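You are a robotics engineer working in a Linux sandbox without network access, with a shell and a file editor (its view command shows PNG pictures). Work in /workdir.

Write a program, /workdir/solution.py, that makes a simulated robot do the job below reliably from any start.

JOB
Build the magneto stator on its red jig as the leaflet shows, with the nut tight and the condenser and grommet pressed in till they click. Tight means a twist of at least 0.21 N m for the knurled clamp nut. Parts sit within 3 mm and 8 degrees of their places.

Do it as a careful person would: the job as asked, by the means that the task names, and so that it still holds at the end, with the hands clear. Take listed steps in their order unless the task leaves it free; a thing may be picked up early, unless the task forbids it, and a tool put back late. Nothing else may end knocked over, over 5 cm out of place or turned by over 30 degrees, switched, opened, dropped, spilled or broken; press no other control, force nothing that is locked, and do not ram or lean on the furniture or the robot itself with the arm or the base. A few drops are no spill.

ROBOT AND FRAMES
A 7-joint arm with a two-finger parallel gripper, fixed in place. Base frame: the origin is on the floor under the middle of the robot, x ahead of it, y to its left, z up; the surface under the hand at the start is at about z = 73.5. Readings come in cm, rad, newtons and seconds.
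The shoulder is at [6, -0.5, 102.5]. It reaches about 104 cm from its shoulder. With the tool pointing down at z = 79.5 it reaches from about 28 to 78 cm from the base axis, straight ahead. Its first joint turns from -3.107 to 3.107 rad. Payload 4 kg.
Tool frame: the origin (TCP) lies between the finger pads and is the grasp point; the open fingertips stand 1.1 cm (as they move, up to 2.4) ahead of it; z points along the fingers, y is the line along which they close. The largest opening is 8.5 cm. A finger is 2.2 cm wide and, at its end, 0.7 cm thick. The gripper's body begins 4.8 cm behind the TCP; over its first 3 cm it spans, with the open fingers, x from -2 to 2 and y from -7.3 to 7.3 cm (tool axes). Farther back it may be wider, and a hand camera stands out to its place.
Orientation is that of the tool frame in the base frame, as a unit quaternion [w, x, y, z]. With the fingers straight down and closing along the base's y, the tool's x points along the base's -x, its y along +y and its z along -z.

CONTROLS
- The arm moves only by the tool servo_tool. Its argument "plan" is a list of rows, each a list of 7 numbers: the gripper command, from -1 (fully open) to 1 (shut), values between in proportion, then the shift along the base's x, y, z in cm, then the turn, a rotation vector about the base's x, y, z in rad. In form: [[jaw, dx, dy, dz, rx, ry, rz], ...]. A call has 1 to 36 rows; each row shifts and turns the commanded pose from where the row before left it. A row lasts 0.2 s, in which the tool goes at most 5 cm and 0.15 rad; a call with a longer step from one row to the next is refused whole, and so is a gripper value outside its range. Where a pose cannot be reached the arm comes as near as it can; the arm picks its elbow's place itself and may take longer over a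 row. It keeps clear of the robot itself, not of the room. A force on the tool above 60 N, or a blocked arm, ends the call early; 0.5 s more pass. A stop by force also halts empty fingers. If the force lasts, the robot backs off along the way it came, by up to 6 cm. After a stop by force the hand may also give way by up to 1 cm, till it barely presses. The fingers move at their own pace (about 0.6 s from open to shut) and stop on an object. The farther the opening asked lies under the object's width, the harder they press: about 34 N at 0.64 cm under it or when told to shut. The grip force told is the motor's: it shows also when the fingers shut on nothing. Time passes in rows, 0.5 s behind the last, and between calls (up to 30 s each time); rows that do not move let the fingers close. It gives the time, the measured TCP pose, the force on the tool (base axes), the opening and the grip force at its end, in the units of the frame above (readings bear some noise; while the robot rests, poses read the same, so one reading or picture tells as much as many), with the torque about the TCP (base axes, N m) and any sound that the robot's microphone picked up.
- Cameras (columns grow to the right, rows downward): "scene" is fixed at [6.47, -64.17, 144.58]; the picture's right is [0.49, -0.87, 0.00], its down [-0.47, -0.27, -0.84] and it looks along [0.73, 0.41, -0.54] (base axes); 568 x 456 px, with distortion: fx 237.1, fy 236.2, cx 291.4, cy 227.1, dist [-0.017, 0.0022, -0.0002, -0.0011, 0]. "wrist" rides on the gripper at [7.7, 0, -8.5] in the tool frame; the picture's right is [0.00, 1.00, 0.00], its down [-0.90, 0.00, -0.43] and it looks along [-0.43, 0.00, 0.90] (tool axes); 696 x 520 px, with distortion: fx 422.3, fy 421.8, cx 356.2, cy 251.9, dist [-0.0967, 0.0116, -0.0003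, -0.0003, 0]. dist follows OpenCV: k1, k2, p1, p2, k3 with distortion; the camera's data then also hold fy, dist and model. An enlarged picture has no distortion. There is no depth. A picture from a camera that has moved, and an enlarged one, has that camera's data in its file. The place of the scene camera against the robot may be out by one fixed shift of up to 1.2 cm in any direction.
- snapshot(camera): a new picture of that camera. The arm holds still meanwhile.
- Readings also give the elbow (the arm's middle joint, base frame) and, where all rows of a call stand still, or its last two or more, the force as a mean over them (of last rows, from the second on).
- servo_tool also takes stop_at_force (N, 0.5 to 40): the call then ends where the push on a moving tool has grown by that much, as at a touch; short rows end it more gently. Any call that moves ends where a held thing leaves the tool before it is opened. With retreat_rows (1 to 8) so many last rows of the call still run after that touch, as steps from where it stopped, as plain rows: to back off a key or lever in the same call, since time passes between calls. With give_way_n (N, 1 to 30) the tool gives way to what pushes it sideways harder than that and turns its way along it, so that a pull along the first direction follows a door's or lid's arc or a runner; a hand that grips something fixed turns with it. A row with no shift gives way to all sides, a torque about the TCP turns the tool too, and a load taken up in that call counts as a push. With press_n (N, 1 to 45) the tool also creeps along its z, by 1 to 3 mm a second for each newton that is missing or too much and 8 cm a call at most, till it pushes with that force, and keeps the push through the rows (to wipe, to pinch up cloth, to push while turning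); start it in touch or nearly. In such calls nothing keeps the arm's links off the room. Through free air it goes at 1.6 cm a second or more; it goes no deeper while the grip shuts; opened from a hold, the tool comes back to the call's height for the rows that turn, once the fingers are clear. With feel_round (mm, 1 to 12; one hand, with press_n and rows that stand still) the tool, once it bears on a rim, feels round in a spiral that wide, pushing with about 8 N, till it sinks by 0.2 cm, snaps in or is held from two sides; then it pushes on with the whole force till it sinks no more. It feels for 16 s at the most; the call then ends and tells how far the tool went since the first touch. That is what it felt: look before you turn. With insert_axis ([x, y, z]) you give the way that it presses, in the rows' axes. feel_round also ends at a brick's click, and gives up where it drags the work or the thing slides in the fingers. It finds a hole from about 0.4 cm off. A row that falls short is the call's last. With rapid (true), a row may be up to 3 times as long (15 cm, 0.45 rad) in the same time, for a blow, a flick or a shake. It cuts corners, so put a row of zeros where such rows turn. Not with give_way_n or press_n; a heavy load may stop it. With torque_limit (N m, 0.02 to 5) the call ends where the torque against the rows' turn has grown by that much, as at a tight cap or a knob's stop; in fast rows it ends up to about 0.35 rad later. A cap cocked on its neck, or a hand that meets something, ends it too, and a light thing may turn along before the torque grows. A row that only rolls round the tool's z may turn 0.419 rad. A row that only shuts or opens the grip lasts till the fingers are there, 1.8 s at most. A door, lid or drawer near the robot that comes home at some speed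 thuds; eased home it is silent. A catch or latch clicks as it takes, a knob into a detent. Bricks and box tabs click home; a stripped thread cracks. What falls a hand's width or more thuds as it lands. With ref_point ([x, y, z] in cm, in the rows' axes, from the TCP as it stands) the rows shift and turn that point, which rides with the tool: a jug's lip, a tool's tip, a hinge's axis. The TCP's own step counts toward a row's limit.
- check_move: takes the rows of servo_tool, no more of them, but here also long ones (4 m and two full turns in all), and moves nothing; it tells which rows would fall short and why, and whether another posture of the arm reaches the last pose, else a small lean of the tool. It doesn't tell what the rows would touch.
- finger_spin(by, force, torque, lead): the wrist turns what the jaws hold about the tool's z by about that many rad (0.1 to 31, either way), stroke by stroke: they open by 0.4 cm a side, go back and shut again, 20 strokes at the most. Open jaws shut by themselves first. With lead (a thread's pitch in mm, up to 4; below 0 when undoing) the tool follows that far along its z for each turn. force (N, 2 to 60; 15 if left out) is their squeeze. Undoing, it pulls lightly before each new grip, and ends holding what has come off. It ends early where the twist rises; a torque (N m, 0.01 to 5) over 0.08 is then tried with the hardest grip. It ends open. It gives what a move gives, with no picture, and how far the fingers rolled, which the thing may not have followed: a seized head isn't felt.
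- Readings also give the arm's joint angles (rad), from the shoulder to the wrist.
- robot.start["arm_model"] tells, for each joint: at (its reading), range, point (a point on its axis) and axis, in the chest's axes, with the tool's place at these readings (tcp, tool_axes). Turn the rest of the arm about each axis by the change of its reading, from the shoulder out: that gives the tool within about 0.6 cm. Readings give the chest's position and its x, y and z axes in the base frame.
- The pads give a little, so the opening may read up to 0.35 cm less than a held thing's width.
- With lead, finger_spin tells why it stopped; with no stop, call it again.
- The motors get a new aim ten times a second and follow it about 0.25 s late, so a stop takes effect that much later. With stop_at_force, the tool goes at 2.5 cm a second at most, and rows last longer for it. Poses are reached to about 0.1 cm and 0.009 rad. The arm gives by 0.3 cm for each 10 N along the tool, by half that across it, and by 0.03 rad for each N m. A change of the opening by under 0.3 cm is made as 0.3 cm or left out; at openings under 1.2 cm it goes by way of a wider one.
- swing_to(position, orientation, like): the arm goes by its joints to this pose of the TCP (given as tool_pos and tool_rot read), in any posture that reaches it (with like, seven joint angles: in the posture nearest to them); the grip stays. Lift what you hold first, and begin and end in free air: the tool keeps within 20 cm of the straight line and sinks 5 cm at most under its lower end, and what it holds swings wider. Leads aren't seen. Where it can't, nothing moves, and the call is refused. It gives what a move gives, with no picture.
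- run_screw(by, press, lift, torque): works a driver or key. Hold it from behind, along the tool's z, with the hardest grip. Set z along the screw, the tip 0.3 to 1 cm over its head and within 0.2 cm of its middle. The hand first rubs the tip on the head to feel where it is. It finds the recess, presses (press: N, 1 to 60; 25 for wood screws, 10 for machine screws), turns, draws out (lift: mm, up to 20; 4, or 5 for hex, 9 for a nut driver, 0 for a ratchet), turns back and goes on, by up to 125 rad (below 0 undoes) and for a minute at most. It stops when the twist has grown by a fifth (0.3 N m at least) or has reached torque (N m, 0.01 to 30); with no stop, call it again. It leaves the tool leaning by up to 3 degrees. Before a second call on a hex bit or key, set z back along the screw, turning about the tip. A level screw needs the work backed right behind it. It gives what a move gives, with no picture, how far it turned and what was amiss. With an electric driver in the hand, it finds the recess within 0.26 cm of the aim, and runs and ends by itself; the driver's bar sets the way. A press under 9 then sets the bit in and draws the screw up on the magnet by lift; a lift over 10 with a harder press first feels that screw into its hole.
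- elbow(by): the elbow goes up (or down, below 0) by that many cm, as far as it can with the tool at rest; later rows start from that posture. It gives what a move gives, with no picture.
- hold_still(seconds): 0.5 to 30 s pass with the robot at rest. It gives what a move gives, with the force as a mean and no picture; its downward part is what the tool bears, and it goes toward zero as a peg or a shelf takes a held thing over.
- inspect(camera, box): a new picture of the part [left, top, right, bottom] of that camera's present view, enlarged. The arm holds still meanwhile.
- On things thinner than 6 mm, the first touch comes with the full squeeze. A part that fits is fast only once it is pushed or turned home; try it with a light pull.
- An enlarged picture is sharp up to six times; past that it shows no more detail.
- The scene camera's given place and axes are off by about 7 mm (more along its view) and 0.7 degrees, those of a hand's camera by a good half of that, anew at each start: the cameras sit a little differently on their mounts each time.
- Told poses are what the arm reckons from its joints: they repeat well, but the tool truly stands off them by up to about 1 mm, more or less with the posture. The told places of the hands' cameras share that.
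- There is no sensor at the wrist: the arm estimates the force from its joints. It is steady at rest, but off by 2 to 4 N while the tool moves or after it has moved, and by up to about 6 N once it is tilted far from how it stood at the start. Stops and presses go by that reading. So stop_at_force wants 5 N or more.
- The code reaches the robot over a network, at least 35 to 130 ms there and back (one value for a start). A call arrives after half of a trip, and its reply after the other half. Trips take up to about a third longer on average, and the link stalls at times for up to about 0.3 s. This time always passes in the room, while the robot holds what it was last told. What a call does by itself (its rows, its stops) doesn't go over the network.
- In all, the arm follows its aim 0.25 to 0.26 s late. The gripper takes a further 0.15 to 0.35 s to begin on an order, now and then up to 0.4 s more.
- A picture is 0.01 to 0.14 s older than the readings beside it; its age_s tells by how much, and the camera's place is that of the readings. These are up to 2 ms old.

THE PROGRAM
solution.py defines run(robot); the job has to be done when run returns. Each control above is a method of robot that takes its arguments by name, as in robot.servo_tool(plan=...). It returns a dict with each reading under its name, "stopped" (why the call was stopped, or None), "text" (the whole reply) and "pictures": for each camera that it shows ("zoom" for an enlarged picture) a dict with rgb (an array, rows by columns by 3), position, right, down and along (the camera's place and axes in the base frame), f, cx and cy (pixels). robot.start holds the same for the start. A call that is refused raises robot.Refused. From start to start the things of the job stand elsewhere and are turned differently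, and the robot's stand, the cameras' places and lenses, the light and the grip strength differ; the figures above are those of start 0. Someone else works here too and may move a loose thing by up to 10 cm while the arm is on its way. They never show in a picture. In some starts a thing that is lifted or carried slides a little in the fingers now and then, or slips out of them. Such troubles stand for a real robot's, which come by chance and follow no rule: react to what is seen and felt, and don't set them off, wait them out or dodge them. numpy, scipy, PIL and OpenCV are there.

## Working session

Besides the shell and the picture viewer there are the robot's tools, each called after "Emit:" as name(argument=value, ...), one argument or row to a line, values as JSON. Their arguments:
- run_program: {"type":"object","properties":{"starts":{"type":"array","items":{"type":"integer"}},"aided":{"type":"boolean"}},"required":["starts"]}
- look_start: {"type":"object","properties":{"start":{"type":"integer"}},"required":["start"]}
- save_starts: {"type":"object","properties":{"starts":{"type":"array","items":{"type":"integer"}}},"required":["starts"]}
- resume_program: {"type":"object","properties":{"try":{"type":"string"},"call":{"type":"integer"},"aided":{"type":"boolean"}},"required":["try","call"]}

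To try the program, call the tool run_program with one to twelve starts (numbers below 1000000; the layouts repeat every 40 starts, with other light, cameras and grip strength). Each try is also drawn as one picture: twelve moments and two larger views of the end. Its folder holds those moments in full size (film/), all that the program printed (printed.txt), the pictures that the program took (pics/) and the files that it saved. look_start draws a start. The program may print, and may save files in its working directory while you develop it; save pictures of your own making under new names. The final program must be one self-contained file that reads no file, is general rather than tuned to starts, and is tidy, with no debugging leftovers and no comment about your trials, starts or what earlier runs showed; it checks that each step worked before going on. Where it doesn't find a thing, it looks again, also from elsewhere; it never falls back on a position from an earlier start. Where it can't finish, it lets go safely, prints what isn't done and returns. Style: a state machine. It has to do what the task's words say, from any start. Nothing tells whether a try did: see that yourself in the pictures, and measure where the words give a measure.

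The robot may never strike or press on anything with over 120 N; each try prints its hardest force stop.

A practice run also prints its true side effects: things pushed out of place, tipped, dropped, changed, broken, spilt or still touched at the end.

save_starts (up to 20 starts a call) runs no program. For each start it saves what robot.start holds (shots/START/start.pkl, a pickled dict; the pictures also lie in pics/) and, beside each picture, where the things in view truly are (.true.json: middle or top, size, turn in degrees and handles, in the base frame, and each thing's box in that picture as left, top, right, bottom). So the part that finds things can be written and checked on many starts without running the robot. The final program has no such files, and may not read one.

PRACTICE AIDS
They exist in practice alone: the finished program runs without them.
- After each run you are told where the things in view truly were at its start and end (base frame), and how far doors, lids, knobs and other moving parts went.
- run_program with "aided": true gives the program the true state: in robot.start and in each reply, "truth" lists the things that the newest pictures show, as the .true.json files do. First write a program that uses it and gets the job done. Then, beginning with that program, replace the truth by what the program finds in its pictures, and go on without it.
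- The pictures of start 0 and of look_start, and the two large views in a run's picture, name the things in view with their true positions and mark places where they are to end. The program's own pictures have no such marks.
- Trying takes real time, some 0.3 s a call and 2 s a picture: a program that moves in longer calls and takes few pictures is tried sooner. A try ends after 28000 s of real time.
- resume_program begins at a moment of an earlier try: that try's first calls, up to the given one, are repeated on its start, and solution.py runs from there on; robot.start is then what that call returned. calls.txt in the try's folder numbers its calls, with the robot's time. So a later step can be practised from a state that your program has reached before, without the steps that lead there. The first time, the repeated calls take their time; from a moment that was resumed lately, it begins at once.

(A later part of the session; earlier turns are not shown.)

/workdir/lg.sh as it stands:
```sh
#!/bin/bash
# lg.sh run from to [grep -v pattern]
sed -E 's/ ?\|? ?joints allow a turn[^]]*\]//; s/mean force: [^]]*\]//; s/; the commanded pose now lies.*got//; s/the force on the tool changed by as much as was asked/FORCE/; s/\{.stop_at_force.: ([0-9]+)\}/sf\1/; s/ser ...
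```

Emit:
run_program(
  starts=[6,8,11,13,15,16,17,18,19,20],
)

```text
start 6: the program ran to its end; ended at 1319 s after 673 calls; force stops 0; side effects: none; picture: runs/022_start6/film.png
truly, at the start (base frame, cm): stator back plate middle [70.0, 35.5, 75.1], turned -90.0 degrees; six pole core middle [48.8, 29.8, 75.2], turned 13.0 degrees; thick clamp washer middle [56.5, 39.5, 75.5], turned -90.0 degrees; green charge coil middle [66.9, 22.2, 75.6], turned -124.0 degrees; white locking peg middle [47.0, 13.0, 74.6], turned 130.0 degrees; copper lighting coil middle [49.0, -6.7, 74.6], turned 53.0 degrees; white locking peg middle [55.1, 18.5, 75.6], turned 122.0 degrees; copper lighting coil middle [80.2, -14.9, 74.6], turned 110.0 degrees; white locking peg middle [47.3, 3.5, 74.6], turned 98.0 degrees; blue battery coil middle [51.7, -10.8, 75.6], turned 2.0 degrees; white locking peg middle [78.9, -9.0, 74.6], turned 135.0 degrees; copper lighting coil middle [77.7, 4.8, 75.6], turned -137.0 degrees; white locking peg middle [54.1, -20.5, 74.6], turned 99.0 degrees; copper lighting coil middle [49.6, -19.7, 74.6], turned 62.0 degrees; white locking peg middle [60.8, -18.9, 75.6], turned 33.0 degrees; black pulse pickup middle [75.6, 16.7, 75.3], turned 108.0 degrees
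truly, at the end (base frame, cm): stator back plate middle [63.0, 12.0, 78.3], turned -90.0 degrees; six pole core middle [63.0, 12.0, 79.9], turned -30.0 degrees; thick clamp washer middle [63.0, 12.1, 81.1], turned -118.0 degrees; green charge coil middle [63.0, 8.6, 79.4], turned -90.0 degrees; white locking peg middle [63.0, 16.9, 79.8], turned 100.0 degrees; copper lighting coil middle [60.1, 13.7, 79.4], turned 150.0 degrees; white locking peg middle [67.3, 14.5, 79.8], turned 176.0 degrees; copper lighting coil middle [60.1, 10.3, 79.4], turned 30.0 degrees; white locking peg middle [58.8, 14.5, 79.8], turned -91.0 degrees; blue battery coil middle [63.0, 15.4, 79.4], turned 90.0 degrees; white locking peg middle [58.8, 9.6, 79.8], turned 26.0 degrees; copper lighting coil middle [66.0, 13.7, 79.4], turned -150.0 degrees; white locking peg middle [67.3, 9.6, 79.8], turned 92.0 degrees; copper lighting coil middle [66.0, 10.3, 79.4], turned 150.0 degrees; white locking peg middle [63.1, 7.1, 79.8], turned -51.0 degrees; black pulse pickup middle [69.2, 12.1, 78.8], turned 90.0 degrees
The stator is built.
filled 20 sim 1319 real 2182 cpu 129

start 8: the program ran to its end; ended at 1370 s after 741 calls; force stops 0; side effects: none; picture: runs/022_start8/film.png
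truly, at the start (base frame, cm): stator back plate middle [70.0, 30.5, 75.1], turned -90.0 degrees; six pole core middle [46.1, 20.6, 74.5], turned -19.0 degrees; thick clamp washer middle [56.5, 34.5, 75.5], turned -90.0 degrees; green charge coil middle [71.2, -0.1, 75.6], turned -154.0 degrees; white locking peg middle [47.9, -9.4, 74.6], turned 53.0 degrees; copper lighting coil middle [61.4, -2.5, 75.6], turned -78.0 degrees; white locking peg middle [70.7, -11.0, 75.6], turned -18.0 degrees; copper lighting coil middle [60.2, -19.6, 75.6], turned 5.0 degrees; white locking peg middle [60.3, -6.0, 75.6], turned -82.0 degrees; blue battery coil middle [53.4, -18.3, 75.6], turned 141.0 degrees; white locking peg middle [77.3, -9.9, 75.6], turned -166.0 degrees; copper lighting coil middle [63.2, -15.1, 75.6], turned 87.0 degrees; white locking peg middle [73.0, -25.4, 74.6], turned -116.0 degrees; copper lighting coil middle [66.1, -23.9, 75.6], turned 74.0 degrees; white locking peg middle [79.3, -23.0, 74.6], turned -116.0 degrees; black pulse pickup middle [76.5, 11.1, 75.3], turned 16.0 degrees
truly, at the end (base frame, cm): stator back plate middle [62.7, 7.0, 78.3], turned -92.0 degrees; six pole core middle [62.8, 7.0, 79.9], turned -32.0 degrees; thick clamp washer middle [62.7, 7.0, 81.1], turned -118.0 degrees; green charge coil middle [62.7, 3.5, 79.4], turned -92.0 degrees; white locking peg middle [58.4, 4.7, 79.8], turned 140.0 degrees; copper lighting coil middle [65.8, 8.6, 79.4], turned 28.0 degrees; white locking peg middle [63.0, 11.9, 79.8], turned 155.0 degrees; copper lighting coil middle [59.7, 5.4, 79.4], turned 28.0 degrees; white locking peg middle [67.1, 9.3, 79.8], turned -35.0 degrees; blue battery coil middle [62.9, 10.4, 79.4],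 turned 88.0 degrees; white locking peg middle [58.7, 9.6, 79.8], turned -145.0 degrees; copper lighting coil middle [59.9, 8.8, 79.4], turned -32.0 degrees; white locking peg middle [62.6, 2.1, 79.8], turned -159.0 degrees; copper lighting coil middle [65.6, 5.1, 79.4], turned -32.0 degrees; white locking peg middle [66.9, 4.3, 79.8], turned -61.0 degrees; black pulse pickup middle [68.8, 6.8, 78.8], turned 88.0 degrees
The stator is built.
filled 20 sim 1370 real 2282 cpu 146

start 11: the program ran to its end; ended at 1196 s after 649 calls; force stops 0; side effects: none; picture: runs/022_start11/film.png
truly, at the start (base frame, cm): stator back plate middle [65.0, 30.5, 75.1], turned -90.0 degrees; six pole core middle [41.7, 21.0, 75.0], turned 107.0 degrees; thick clamp washer middle [51.5, 34.5, 75.5], turned -90.0 degrees; green charge coil middle [43.4, 9.6, 74.6], turned 23.0 degrees; copper lighting coil middle [47.4, -5.5, 75.6], turned -5.0 degrees; white locking peg middle [65.1, -2.6, 75.6], turned -118.0 degrees; copper lighting coil middle [53.9, -18.0, 75.6], turned -147.0 degrees; white locking peg middle [60.8, 15.7, 75.6], turned 71.0 degrees; blue battery coil middle [48.1, -20.8, 75.6], turned -157.0 degrees; white locking peg middle [72.4, -11.6, 75.6], turned -134.0 degrees; copper lighting coil middle [73.2, -3.2, 75.6], turned -77.0 degrees; copper lighting coil middle [67.7, -26.8, 74.6], turned -62.0 degrees; black pulse pickup middle [69.6, 2.5, 75.3], turned 30.0 degrees; yellow terminal block middle [70.6, 15.6, 75.4], turned 100.0 degrees; knurled clamp nut middle [56.6, 19.9, 75.2], turned -61.0 degrees; silver condenser middle [57.0, -13.1, 75.3], turned 164.0 degrees
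truly, at the end (base frame, cm): stator back plate middle [58.0, 7.0, 78.3], turned -90.0 degrees; six pole core middle [58.0, 7.0, 79.9], turned 90.0 degrees; thick clamp washer middle [58.0, 7.0, 81.1], turned -120.0 degrees; green charge coil middle [58.0, 3.6, 79.4], turned 90.0 degrees; white locking peg middle [53.8, 4.6, 79.8], turned 42.0 degrees; copper lighting coil middle [55.0, 8.7, 79.4], turned -30.0 degrees; white locking peg middle [62.2, 9.5, 79.8], turned -88.0 degrees; copper lighting coil middle [55.1, 5.3, 79.4], turned -150.0 degrees; white locking peg middle [58.0, 11.9, 79.8], turned 115.0 degrees; blue battery coil middle [58.1, 10.5, 79.4], turned -90.0 degrees; white locking peg middle [53.8, 9.5, 79.8], turned 69.0 degrees; copper lighting coil middle [61.0, 8.8, 79.4], turned -150.0 degrees; white locking peg middle [62.3, 4.6, 79.8], turned -60.0 degrees; copper lighting coil middle [61.0, 5.3, 79.4], turned -30.0 degrees; white locking peg middle [58.0, 2.1, 79.8], turned -95.0 degrees; black pulse pickup middle [64.1, 7.1, 78.8], turned 90.0 degrees
The stator is built.
filled 20 sim 1196 real 2104 cpu 129

start 13: the program ran to its end; ended at 1193 s after 623 calls; force stops 0; side effects: none; picture: runs/022_start13/film.png
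truly, at the start (base frame, cm): stator back plate middle [65.0, 35.5, 75.1], turned -90.0 degrees; six pole core middle [43.2, 27.7, 75.1], turned -119.0 degrees; thick clamp washer middle [51.5, 39.5, 75.5], turned -90.0 degrees; green charge coil middle [60.3, 22.8, 75.6], turned 2.0 degrees; white locking peg middle [60.6, -1.2, 75.6], turned -52.0 degrees; copper lighting coil middle [66.9, 16.1, 75.6], turned 39.0 degrees; white locking peg middle [43.2, -0.1, 74.6], turned 76.0 degrees; copper lighting coil middle [54.3, -21.9, 74.6], turned -172.0 degrees; blue battery coil middle [46.7, -19.7, 75.6], turned -134.0 degrees; copper lighting coil middle [68.1, 6.8, 75.6], turned -41.0 degrees; white locking peg middle [70.8, -16.4, 75.6], turned 1.0 degrees; copper lighting coil middle [70.2, -20.9, 74.6], turned 92.0 degrees; white locking peg middle [50.9, -19.4, 75.6], turned 111.0 degrees; black pulse pickup middle [69.5, 0.5, 75.3], turned -90.0 degrees; yellow terminal block middle [60.4, -7.6, 75.4], turned -145.0 degrees; knurled clamp nut middle [47.7, 11.3, 75.2], turned 17.0 degrees
truly, at the end (base frame, cm): stator back plate middle [58.0, 12.0, 78.3], turned -90.0 degrees; six pole core middle [58.0, 12.0, 79.9], turned -150.0 degrees; thick clamp washer middle [58.0, 12.1, 81.1], turned -121.0 degrees; green charge coil middle [58.0, 8.6, 79.4], turned -90.0 degrees; white locking peg middle [62.3, 14.5, 79.8], turned 176.0 degrees; copper lighting coil middle [55.0, 13.7, 79.4], turned -30.0 degrees; white locking peg middle [53.8, 9.5, 79.8], turned -86.0 degrees; copper lighting coil middle [55.0, 10.3, 79.4], turned -150.0 degrees; white locking peg middle [53.7, 14.5, 79.8], turned 170.0 degrees; blue battery coil middle [58.0, 15.4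, 79.4], turned -90.0 degrees; white locking peg middle [58.0, 16.9, 79.8], turned 56.0 degrees; copper lighting coil middle [61.0, 13.7, 79.4], turned 30.0 degrees; white locking peg middle [62.3, 9.6, 79.8], turned 37.0 degrees; copper lighting coil middle [60.9, 10.2, 79.4], turned 150.0 degrees; white locking peg middle [58.0, 7.1, 79.8], turned 88.0 degrees; black pulse pickup middle [64.2, 11.9, 78.8], turned -91.0 degrees
The stator is built.
filled 20 sim 1193 real 1992 cpu 126

start 15: the program ran to its end; ended at 1659 s after 863 calls; force stops 0; side effects: none; picture: runs/022_start15/film.png
truly, at the start (base frame, cm): stator back plate middle [65.0, 40.5, 75.1], turned -90.0 degrees; six pole core middle [45.8, 32.8, 75.4], turned -49.0 degrees; thick clamp washer middle [51.5, 44.5, 75.5], turned -90.0 degrees; green charge coil middle [44.1, 16.6, 74.6], turned -159.0 degrees; white locking peg middle [44.6, 6.0, 74.6], turned -40.0 degrees; copper lighting coil middle [58.2, 27.0, 75.6], turned 165.0 degrees; white locking peg middle [47.5, 20.1, 75.6], turned 66.0 degrees; copper lighting coil middle [57.0, -14.9, 75.6], turned -148.0 degrees; white locking peg middle [62.0, 9.1, 75.1], turned -179.0 degrees; blue battery coil middle [63.7, -17.8, 74.3], turned -111.0 degrees; copper lighting coil middle [73.0, -0.2, 75.6], turned 95.0 degrees; white locking peg middle [71.5, -17.3, 74.6], turned 114.0 degrees; copper lighting coil middle [72.4, -12.0, 75.6], turned -15.0 degrees; white locking peg middle [50.4, -4.6, 75.6], turned 93.0 degrees; black pulse pickup middle [72.0, 27.0, 75.3], turned -78.0 degrees; yellow terminal block middle [72.7, 3.3, 75.4], turned -8.0 degrees
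truly, at the end (base frame, cm): stator back plate middle [58.0, 17.0, 78.3], turned -90.0 degrees; six pole core middle [58.0, 17.0, 79.9], turned -90.0 degrees; thick clamp washer middle [58.1, 17.0, 81.1], turned -113.0 degrees; green charge coil middle [58.1, 13.6, 79.4], turned -90.0 degrees; white locking peg middle [53.8, 19.4, 79.8], turned 77.0 degrees; copper lighting coil middle [61.0, 18.7, 79.4], turned -150.0 degrees; white locking peg middle [58.0, 21.9, 79.8], turned -10.0 degrees; copper lighting coil middle [55.1, 15.3, 79.4], turned -150.0 degrees; white locking peg middle [62.3, 19.4, 79.8], turned -68.0 degrees; blue battery coil middle [58.1, 20.4, 79.4], turned -90.0 degrees; white locking peg middle [58.0, 12.1, 79.8], turned -72.0 degrees; copper lighting coil middle [55.1, 18.7, 79.4], turned 150.0 degrees; white locking peg middle [62.3, 14.6, 79.8], turned -154.0 degrees; copper lighting coil middle [61.0, 15.2, 79.4], turned -31.0 degrees; white locking peg middle [53.8, 14.6, 79.8], turned -60.0 degrees; black pulse pickup middle [64.2, 16.9, 78.8], turned -90.0 degrees
The stator is built.
filled 20 sim 1659 real 2760 cpu 184

start 16: the program ran to its end; ended at 1667 s after 918 calls; force stops 0; side effects: none; picture: runs/022_start16/film.png
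truly, at the start (base frame, cm): stator back plate middle [65.1, 15.4, 75.1], turned -167.0 degrees; six pole core middle [44.4, 12.4, 75.2], turned -165.0 degrees; thick clamp washer middle [51.5, 24.5, 75.5], turned -90.0 degrees; green charge coil middle [52.7, -13.9, 75.6], turned -34.0 degrees; white locking peg middle [46.2, -9.9, 74.6], turned -34.0 degrees; copper lighting coil middle [47.9, -4.1, 75.6], turned 173.0 degrees; white locking peg middle [45.6, -15.2, 74.6], turned -45.0 degrees; copper lighting coil middle [58.7, -33.7, 75.6], turned -148.0 degrees; white locking peg middle [47.5, -0.6, 75.6], turned -24.0 degrees; blue battery coil middle [66.1, -34.8, 75.6], turned 52.0 degrees; white locking peg middle [58.0, -26.1, 75.6], turned -157.0 degrees; copper lighting coil middle [57.0, -22.5, 75.6], turned -90.0 degrees; white locking peg middle [73.0, -31.9, 75.6], turned 81.0 degrees; copper lighting coil middle [43.9, -24.4, 74.3], turned 6.0 degrees; white locking peg middle [46.4, -35.7, 74.6], turned -152.0 degrees; black pulse pickup middle [69.6, -11.0, 75.3], turned -22.0 degrees
truly, at the end (base frame, cm): stator back plate middle [58.0, -3.0, 78.3], turned -90.0 degrees; six pole core middle [58.0, -3.0, 79.9], turned 149.0 degrees; thick clamp washer middle [57.9, -3.0, 81.1], turned -119.0 degrees; green charge coil middle [57.9, -6.4, 79.4], turned -91.0 degrees; white locking peg middle [58.0, 1.9, 79.8], turned 89.0 degrees; copper lighting coil middle [55.1, -1.2, 79.4], turned -31.0 degrees; white locking peg middle [53.8, -0.5, 79.8], turned -61.0 degrees; copper lighting coil middle [61.0, -4.8, 79.4], turned -31.0 degrees; white locking peg middle [62.3, -0.6, 79.8], turned 27.0 degrees; blue battery coil middle [58.1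, 0.4, 79.4], turned 89.0 degrees; white locking peg middle [53.7, -5.5, 79.8], turned 153.0 degrees; copper lighting coil middle [55.0, -4.7, 79.4], turned -151.0 degrees; white locking peg middle [62.2, -5.5, 79.8], turned 61.0 degrees; copper lighting coil middle [61.0, -1.3, 79.4], turned -150.0 degrees; white locking peg middle [58.0, -7.9, 79.8], turned 148.0 degrees; black pulse pickup middle [64.1, -3.0, 78.8], turned -90.0 degrees
The stator is built.
filled 20 sim 1667 real 2899 cpu 170

start 17: the program did not end by itself; ended at 847 s after 390 calls; force stops 0; side effects: mag peg0 is still touched; picture: runs/022_start17/film.png
truly, at the start (base frame, cm): stator back plate middle [65.0, 40.5, 75.1], turned -90.0 degrees; six pole core middle [47.6, 31.9, 75.5], turned 74.0 degrees; thick clamp washer middle [51.5, 44.5, 75.5], turned -90.0 degrees; green charge coil middle [66.8, 20.8, 75.6], turned 120.0 degrees; white locking peg middle [38.8, 11.6, 74.1], turned 98.0 degrees; copper lighting coil middle [44.8, 2.1, 74.6], turned -86.0 degrees; white locking peg middle [55.7, 3.3, 75.6], turned -16.0 degrees; copper lighting coil middle [55.5, -16.5, 74.6], turned 95.0 degrees; white locking peg middle [65.7, 8.7, 75.6], turned 0.0 degrees; blue battery coil middle [70.5, -17.4, 74.6], turned 152.0 degrees; white locking peg middle [72.6, 20.7, 75.6], turned 160.0 degrees; copper lighting coil middle [57.0, -2.5, 75.6], turned -90.0 degrees; white locking peg middle [68.8, -7.8, 75.6], turned -117.0 degrees; copper lighting coil middle [45.6, -14.9, 74.6], turned 25.0 degrees; white locking peg middle [46.1, -7.9, 74.6], turned -125.0 degrees; black pulse pickup middle [68.1, 16.6, 75.3], turned 143.0 degrees
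truly, at the end (base frame, cm): stator back plate middle [58.0, 17.0, 78.3], turned -90.0 degrees; six pole core middle [58.0, 17.0, 79.9], turned 30.0 degrees; green charge coil middle [57.9, 13.6, 79.4], turned 90.0 degrees; white locking peg middle [63.1, -11.8, 78.6], turned 12.0 degrees; copper lighting coil middle [60.9, 15.3, 79.4], turned 150.0 degrees; copper lighting coil middle [55.0, 18.8, 79.4], turned -30.0 degrees; white locking peg middle [68.8, -7.8, 75.6], turned -117.0 degrees; copper lighting coil middle [55.0, 15.4, 79.4], turned 30.0 degrees; black pulse pickup middle [68.1, 16.6, 75.3], turned 143.0 degrees; knurled clamp nut middle [58.0, 17.0, 82.0], turned 2.0 degrees; silver condenser middle [72.9, -5.1, 75.3], turned 0.0 degrees; black cable grommet middle [74.7, -9.8, 74.3], turned 68.0 degrees; yellow plug middle [60.9, -27.9, 74.1], turned -90.0 degrees; yellow patch lead middle [51.4, -31.5, 73.7]; yellow plug middle [60.9, -35.1, 74.1], turned -90.0 degrees; stator parts board middle [60.0, 17.0, 74.8], turned -90.0 degrees

start 18: the program ran to its end; ended at 1278 s after 675 calls; force stops 0; side effects: none; picture: runs/022_start18/film.png
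truly, at the start (base frame, cm): stator back plate middle [67.4, 34.0, 75.1], turned 177.0 degrees; six pole core middle [50.0, 26.1, 75.3], turned 176.0 degrees; thick clamp washer middle [56.5, 39.5, 75.5], turned -90.0 degrees; green charge coil middle [51.9, 8.4, 75.6], turned -121.0 degrees; white locking peg middle [46.4, -3.3, 74.6], turned 135.0 degrees; copper lighting coil middle [49.4, -1.5, 74.3], turned 137.0 degrees; white locking peg middle [55.2, 2.7, 75.6], turned 19.0 degrees; copper lighting coil middle [73.5, -22.1, 74.6], turned -55.0 degrees; white locking peg middle [54.3, 16.2, 75.6], turned 40.0 degrees; blue battery coil middle [60.5, -11.0, 75.6], turned -133.0 degrees; white locking peg middle [73.2, -8.2, 75.6], turned 76.0 degrees; copper lighting coil middle [72.8, -4.2, 75.6], turned -176.0 degrees; white locking peg middle [56.6, -18.4, 75.6], turned 115.0 degrees; copper lighting coil middle [52.3, -17.8, 75.6], turned -161.0 degrees; white locking peg middle [73.1, -14.0, 75.6], turned -88.0 degrees; black pulse pickup middle [77.6, 13.7, 75.3], turned 149.0 degrees
truly, at the end (base frame, cm): stator back plate middle [63.1, 12.0, 78.3], turned -90.0 degrees; six pole core middle [63.1, 12.0, 79.9], turned 150.0 degrees; thick clamp washer middle [63.1, 12.0, 81.1], turned -113.0 degrees; green charge coil middle [63.1, 8.6, 79.4], turned -90.0 degrees; white locking peg middle [58.8, 9.5, 79.8], turned 151.0 degrees; copper lighting coil middle [66.0, 13.7, 79.4], turned -150.0 degrees; white locking peg middle [63.1, 16.9, 79.8], turned 82.0 degrees; copper lighting coil middle [66.0, 10.3, 79.4], turned -30.0 degrees; white locking peg middle [67.3, 14.5, 79.8], turned 94.0 degrees; blue battery coil middle [63.0, 15.4,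 79.4], turned -90.0 degrees; white locking peg middle [58.8, 14.4, 79.8], turned 91.0 degrees; copper lighting coil middle [60.1, 13.7, 79.4], turned 150.0 degrees; white locking peg middle [67.3, 9.5, 79.8], turned 69.0 degrees; copper lighting coil middle [60.1, 10.3, 79.4], turned -150.0 degrees; white locking peg middle [63.1, 7.1, 79.8], turned -30.0 degrees; black pulse pickup middle [69.2, 11.9, 78.8], turned 90.0 degrees
The stator is built.
filled 20 sim 1278 real 2229 cpu 126

start 19: the program ran to its end; ended at 785 s after 360 calls; force stops 0; side effects: none; picture: runs/022_start19/film.png
truly, at the start (base frame, cm): stator back plate middle [65.0, 20.5, 75.1], turned -90.0 degrees; six pole core middle [52.8, 11.0, 75.5], turned -90.0 degrees; thick clamp washer middle [51.5, 24.5, 75.5], turned -90.0 degrees; green charge coil middle [44.4, 1.5, 74.6], turned 171.0 degrees; white locking peg middle [45.3, -13.2, 74.6], turned 110.0 degrees; copper lighting coil middle [67.5, -4.2, 75.6], turned 65.0 degrees; white locking peg middle [42.1, -6.3, 74.6], turned -124.0 degrees; copper lighting coil middle [49.1, -29.2, 75.6], turned -111.0 degrees; white locking peg middle [44.7, -21.9, 74.6], turned 140.0 degrees; blue battery coil middle [59.0, -28.9, 75.6], turned -29.0 degrees; copper lighting coil middle [72.5, -20.4, 75.6], turned 17.0 degrees; white locking peg middle [72.7, -27.2, 75.6], turned -109.0 degrees; copper lighting coil middle [60.9, -36.7, 74.6], turned 52.0 degrees; white locking peg middle [67.8, -37.3, 74.6], turned -57.0 degrees; black pulse pickup middle [74.2, 10.8, 74.9], turned 167.0 degrees; yellow terminal block middle [72.8, 1.8, 75.4], turned -23.0 degrees
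truly, at the end (base frame, cm): stator back plate middle [58.0, -3.0, 78.3], turned -90.0 degrees; six pole core middle [58.0, -3.0, 79.9], turned -90.0 degrees; thick clamp washer middle [58.0, -3.0, 81.1], turned -126.0 degrees; green charge coil middle [50.8, -1.7, 75.6], turned 31.0 degrees; white locking peg middle [45.3, -13.2, 74.6], turned 110.0 degrees; copper lighting coil middle [67.5, -4.2, 75.6], turned 65.0 degrees; white locking peg middle [42.1, -6.3, 74.6], turned -124.0 degrees; copper lighting coil middle [49.1, -29.2, 75.6], turned -111.0 degrees; white locking peg middle [44.7, -21.9, 74.6], turned 140.0 degrees; blue battery coil middle [58.1, 0.4, 79.4], turned 90.0 degrees; white locking peg middle [69.6, 5.2, 75.6], turned 115.0 degrees; copper lighting coil middle [72.5, -20.4, 75.6], turned 17.0 degrees; white locking peg middle [72.7, -27.2, 75.6], turned -109.0 degrees; copper lighting coil middle [60.9, -36.7, 74.6], turned 52.0 degrees; white locking peg middle [67.8, -37.3, 74.6], turned -57.0 degrees; black pulse pickup middle [74.3, 10.8, 74.9], turned 169.0 degrees
Stopped: too many tries at searching the bench. Not done: green coil, copper coil, copper coil, copper coil, copper coil, peg, peg, peg, peg, peg, peg, terminal block, pickup, grommet, condenser.
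filled 5 sim 785 real 1253 cpu 147

start 20: the program ran to its end; ended at 976 s after 446 calls; force stops 0; side effects: none; picture: runs/022_start20/film.png
truly, at the start (base frame, cm): stator back plate middle [70.0, 40.5, 75.1], turned -90.0 degrees; six pole core middle [57.8, 31.0, 75.5], turned -90.0 degrees; thick clamp washer middle [56.5, 44.5, 75.5], turned -90.0 degrees; green charge coil middle [62.2, 1.5, 75.6], turned 101.0 degrees; white locking peg middle [71.8, 17.8, 75.6], turned 10.0 degrees; copper lighting coil middle [47.4, 8.2, 74.6], turned -144.0 degrees; white locking peg middle [55.1, 13.8, 75.6], turned -97.0 degrees; copper lighting coil middle [77.9, -9.0, 75.6], turned -17.0 degrees; white locking peg middle [57.2, 8.2, 75.6], turned 75.0 degrees; blue battery coil middle [51.7, -8.0, 75.6], turned 5.0 degrees; white locking peg middle [76.7, 26.1, 75.6], turned 101.0 degrees; copper lighting coil middle [80.3, -4.1, 74.3], turned 55.0 degrees; white locking peg middle [60.3, -17.3, 74.6], turned -104.0 degrees; copper lighting coil middle [48.6, -12.2, 74.3], turned -88.0 degrees; white locking peg middle [65.4, -15.6, 74.6], turned -4.0 degrees; black pulse pickup middle [62.0, -5.6, 75.3], turned -165.0 degrees
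truly, at the end (base frame, cm): stator back plate middle [63.0, 16.8, 78.3], turned -90.0 degrees; six pole core middle [63.0, 16.8, 79.9], turned -90.0 degrees; copper lighting coil middle [47.4, 8.2, 74.6], turned -144.0 degrees; blue battery coil middle [43.3, 39.2, 74.6], turned 120.0 degrees; copper lighting coil middle [48.6, -12.2, 74.3], turned -88.0 degrees; black pulse pickup middle [62.0, -5.7, 75.3], turned -165.0 degrees; stator parts board middle [65.0, 16.9, 74.8], turned -90.0 degrees; orange work shirt middle [63.9, 69.5, 78.1], its own corners (two of the hem, then the upper outer ends) [[59.9, 73.5, 73.7], [53.3, 66.0, 73.7], [65.5, 63.5, 73.6], [56.3, 80.1, 73.6]], the middle of its top edge [64.0, 69.7, 73.7], 12% lying open
Stopped: too many tries at fitting it. Not done: blue coil, green coil, copper coil, copper coil, copper coil, copper coil, peg, peg, peg, peg, peg, peg, terminal block, pickup, grommet, condenser.
filled 4 sim 976 real 1981 cpu 61
```

```bash
cd /workdir
./ev.sh 022_start{6,8,11,13,15,16,17,18,19,20} | cut -c1-800; tail -5 runs/022_start17/log.txt | cut -c1-250; cat runs/022_start17/printed.txt | tail -5; tail -3 runs/022_start17/calls.txt
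```

```text
022_start6 | 63 back p clpllpyaik | 228 nut clpyDvlpyaitk | 678 copper clpyDvlpyaiuk | 1075 pickup clpyDvlpyaik | 1137 gromme clpyDvlpyai<snap>k | 1207 conden clpyDvlpyDvlpyai<snap>k
022_start8 | 195 nut clpyDvlpyaitk | 480 green  clpyaiu[REC did not arrive]kuk | 792 peg clp[REC fingers met something]clp[REC fingers met something]clpyaik | 862 peg clpyaivlpyaik | 924 peg clpyaivlpyaivlpyaik | 1059 peg clpyaivlpyaik | 1190 gromme clpyDvlpyDvlpyai<snap>k | 1292 conden clpyDvlpyai<snap>k
022_start11 | 56 back p clpllpyaik | 186 washer clpyDvlpyaik | 690 copper clpyaiyaiuk | 1115 conden clpyDvlpyai<snap>k
022_start13 | 566 copper clpyDvlpyaiuk | 948 peg clpyaivlpyaik | 1012 termin clpyDvlpyaik
022_start15 | 433 blue c clpyDvlpyaiuk | 557 copper clpyDvlpyDvlpyaiuk | 722 copper clpyDvlpyaiuk | 800 copper clpyDvlpyaiuk | 900 peg clpyDvlpyaivlpyaik | 1008 peg clplcSclpyDvlpyaivlpyaik | 1131 peg clpyaivlpyaik | 1236 peg clpyaivlpyai~k | 1301 peg clpyai~k | 1383 pickup clpyDvlpyaik | 1450 gromme clpyDvlpyDvlpyai<snap>k | 1552 conden clpyDvlpyDvlpyai<snap>k
022_start16 | 0  jbjbV | 516 copper clpyDvlpyaiuk | 650 copper clpyaiyaiuk | 755 copper clpyDvlpyaiyaiyaiDvlpyDvlpyaiuk | 1000 peg clpyai~k | 1053 peg clpyaivlpyaivlpyai~k | 1189 peg clpyaivlpyaik | 1249 peg clpyaivlpyaik | 1314 peg clpyai~k | 1363 termin clpyDvlpyDvlpyaik | 1494 gromme clpyDvlpyai<snap>k | 1557 conden clpyDvlpyDvlpyai<snap>k
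022_start17 | 114 core clpyaikpyaik | 532 green  clpyDvlpyaiuk | 821 peg clpya
022_start18 | 509 copper clpyDvlpyDvlpyaiuk | 615 copper clpyDvlpyaiuk | 691 copper clpyaiyaiuk | 1014 peg clpyaivlpyai~k | 1200 conden clpyDvlpyai<snap>k
022_start19 | 445 green  clpy<thud>[REC left the fingers]cScSVcSVcSVcScSVclcSclcSclcSclcScSV[GIV searching the bench]
022_start20 | 52 back p clpyai~k | 122 core clpyai~k | 169 washer clpyai~k | 430 blue c clpyaiyaiyaiDvlpyaiyaiyaiDvlpyaiyaiyaiDvlpyai[GIV at fitting it]D
 846.7     #389 servo_ 22  [  5.7  -26.93   3.06] F [ 0. -2.  2.] w 1.16 e117 q7 0.8 joints allow a turn about the tool's z of: [4.538, -2.269]
 846.7 ALIGN peg  p106 
 846.7    fit126 refit_grip sup 0.86 seen 7 shift [-0.04 -0.03  0.01] turn [ 0.2  1.1 -0.6]
 846.7    fit127 refit_grip sup 0.90 seen 7 shift [-0.13 -0.02  0.16] turn [ 0.4  3.2 -1.7]
 846.7    fit128 refit sup 0.60 seen 14 shift [-0.12 -0.09  0.02] turn [-0.1 -0.  -0.3]
388 841.6 s servo_tool
389 846.7 s servo_tool
390 846.8 s inspect
```

```bash
cd /workdir && ./lg.sh 022_start20 0 200 | grep -E "fit[0-9]|[A-Z]{5}|feel" | grep -v refit_grip | cut -c1-220 | head -44; ./lg.sh 022_start20 445 475 | cut -c1-150 | head -30
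```

```text
 1.7 CALIBRATE p1 
 27.3 SURVEY p8 
 52.1 CHOOSE back plate p20 
 52.1 LOCATE back plate p20 
 87.1 fit1 pick sup 0.94 seen 110 shift [0.11 0.06 0. ] turn [-0.2 0.5 0.2]
 94.5 CARRY back plate p23 
 97.3 ALIGN back plate p23 
 97.3 fit4 refit sup 0.00 seen 0 shift [0. 0. 0.] turn [-0. 0. 0.]
 97.3 fit5 refit sup 0.00 seen 0 shift [0. 0. 0.] turn [-0. 0. 0.]
 99.8 fit8 refit sup 0.00 seen 0 shift [0. 0. 0.] turn [-0. 0. 0.]
 99.8 fit9 refit sup 0.00 seen 0 shift [0. 0. 0.] turn [-0. 0. 0.]
 100.9 INSERT back plate p25 
 108.2 #59 36 sf7 [0.08 0.02 5.57] F [-2. -0. 0.] w 3.57 e132 q7 -0.2 | stopped in row 33: FORCE
 112.2 #60 2 {'press_n': 10, 'feel_round': 2, 'insert_axis': array([ 0, 0, -1])} [-0.01 -0.01 3.15] F [-0. -1. 1.] w 3.57 e131 q7 -0.2 | the tool went since the first touch: [-0.04, -0.02, -1.34] | stopped in row 2: it s
 115.1 CHECK back plate p26 
 121.6 fit12 refit sup 0.94 seen 69 shift [-0.02 0.07 -0. ] turn [ 0. -0. 0.1]
 121.6 fit13 seated sup 0.93 seen 218 shift [ 0.03 -0.11 0.15] turn [ 0.5 0.1 -0.5]
 121.6 CHOOSE core p28 
 121.6 LOCATE core p28 
 138.8 fit14 pick sup 0.86 seen 113 shift [ 0.15 -0.03 0. ] turn [0. 0.3 0. ]
 145.2 CARRY core p31 
 147.5 ALIGN core p31 
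 147.5 fit17 refit sup 0.66 seen 0 shift [-0.01 -0.02 -0. ] turn [ 0. -0. -0.]
 147.5 fit18 refit sup 1.00 seen 0 shift [-0.02 -0.06 -0. ] turn [ 0. 0. -0.]
 150.2 fit21 refit sup 0.00 seen 0 shift [ 0. -0. 0.] turn [ 0. -0. 0.]
 150.2 fit22 refit sup 0.00 seen 0 shift [ 0. -0. 0.] turn [ 0. -0. 0.]
 151.3 INSERT core p33 
 158.2 #84 36 sf7 [ 0.28 -0.14 6.23] F [-1. -2. -1.] w 3.15 e129 q7 -0.6 | stopped in row 32: FORCE
 161.8 #85 2 {'press_n': 10, 'feel_round': 2, 'insert_axis': array([ 0, 0, -1])} [ 0.13 -0.15 4.95] F [-2. 0. -0.] w 3.15 e129 q7 -0.7 | the tool went since the first touch: [-0.21, 0.03, -0.63] | stopped in row 2: it sa
 164.4 CHECK core p34 
 169.2 fit25 refit sup 1.00 seen 11 shift [ 0.02 -0.05 -0.01] turn [-0. 0. 0.]
 169.2 fit26 seated sup 0.91 seen 241 shift [-0.01 -0.06 0.15] turn [-0.3 0.4 0.3]
 169.2 CHOOSE washer p36 
 169.2 LOCATE washer p36 
 180.1 fit27 pick sup 0.79 seen 15 shift [-0.01 -0.14 0. ] turn [ 0.4 0.1 -0.5]
 186.1 CARRY washer p39 
 189.0 ALIGN washer p39 
 189.0 fit30 refit sup 0.92 seen 65 shift [ 0.02 -0.08 0.02] turn [ 0. -0. 0.1]
 191.7 fit33 refit sup 0.90 seen 57 shift [0. 0.02 0.01] turn [ 0. -0. 0.]
 192.8 INSERT washer p41 
 195.2 #109 22 sf7 [-0.04 -0.24 7.57] F [-2. 0. 0.] w 2.79 e130 q7 -2.0 | stopped in row 9: FORCE
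 199.1 #110 2 {'press_n': 10, 'feel_round': 2, 'insert_axis': array([ 0, 0, -1])} [-0.12 -0.25 5.77] F [-2. 0. 0.] w 2.79 e130 q7 -2.0 | the tool went since the first touch: [-0.11, -0.01, -1.79] | stopped in row 2: it s
 445.8 #156 9 sf7 [-11.14 -25.14 -0.59] F [-0. -0. 0.] w 3.89 e133 q7 0.2
 447.0 #157 1 [-11.13 -25.15 -0.56] F [-0. -0. 1.] w 2.79 e133 q7 0.2 
 448.4 #158 4 [-11.21 -25.12 2.4 ] F [ 2. -0. -1.] w 2.79 e135 q7 0.2
 448.4 CARRY blue coil p54 
 452.8 #159 18 [-0.14 6.5 5.9 ] F [-1. 1. -1.] w 2.79 e127 q7 1.0
 452.8 ALIGN blue coil p54 
 452.8 fit48 refit_grip sup 0.66 seen 20 shift [-0.22 0. -0.05] turn [-0.4 1.8 -0.1]
 452.8 fit49 refit_grip sup 0.90 seen 22 shift [-0.61 -0.01 0.37] turn [1. 1.7 0.6]
 452.8 fit50 refit sup 0.82 seen 10 shift [ 0.01 0.13 -0. ] turn [-0. -0. -0.1]
 452.8 fit51 refit sup 0.79 seen 10 shift [0.01 0.14 0. ] turn [-0. 0. -0.2]
 453.9 #161 1 [-0.15 7.13 5.92] F [-1. -0. -2.] w 2.79 e127 q7 1.0
 455.9 #162 7 sf7 [-0.19 7.15 3.63] F [-0. 1. 0.] w 2.79 e126 q7 1.0
 455.9 fit52 refit_grip sup 0.86 seen 21 shift [-0.02 -0.01 0.03] turn [ 0.6 -0. 0.7]
 455.9 fit53 refit_grip sup 0.88 seen 22 shift [-0. 0. 0.01] turn [-0.3 -0.1 -0. ]
 455.9 fit54 refit sup 0.92 seen 19 shift [-0.01 0. 0.01] turn [-0. -0. 0.1]
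 456.9 #164 1 sf7 [-0.17 7.16 3.74] F [-1. 0. 1.] w 2.79 e126 q7 1.0
 456.9 INSERT blue coil p56 
 460.8 #165 20 sf7 [-0.23 6.37 3.77] F [-0. -0. 1.] w 2.79 e127 q7 1.0 | stopped in row 16: FORCE
 462.0 #166 3 [-0.12 7.04 3.52] F [ 0. 0. -2.] w 2.79 e126 q7 1.0
 465.7 #167 19 sf7 [-0.18 6.34 3.62] F [-1. 1. -2.] w 2.79 e127 q7 1.0 | stopped in row 16: FORCE
 466.9 #168 3 [-0.21 7.05 3.58] F [-1. -0. -0.] w 2.79 e126 q7 1.0
 470.2 #169 19 sf7 [-0.23 6.34 3.69] F [-1. 2. -0.] w 2.79 e127 q7 1.0 | stopped in row 13: FORCE
 471.4 #170 3 [-0.11 7.04 3.63] F [-1. -1. -1.] w 2.79 e126 q7 1.0
 474.9 #171 19 sf7 [-0.14 6.35 3.64] F [-1. 0. 0.] w 2.79 e127 q7 1.0 | stopped in row 14: FORCE
```

```bash
cd /workdir && wc -l src/*.py
```

```text
    12 src/00_head.py
   233 src/10_geo.py
   305 src/20_things.py
   153 src/30_arm.py
   247 src/40_see.py
   415 src/50_find.py
   237 src/60_plan.py
   521 src/70_job.py
  2123 total
```

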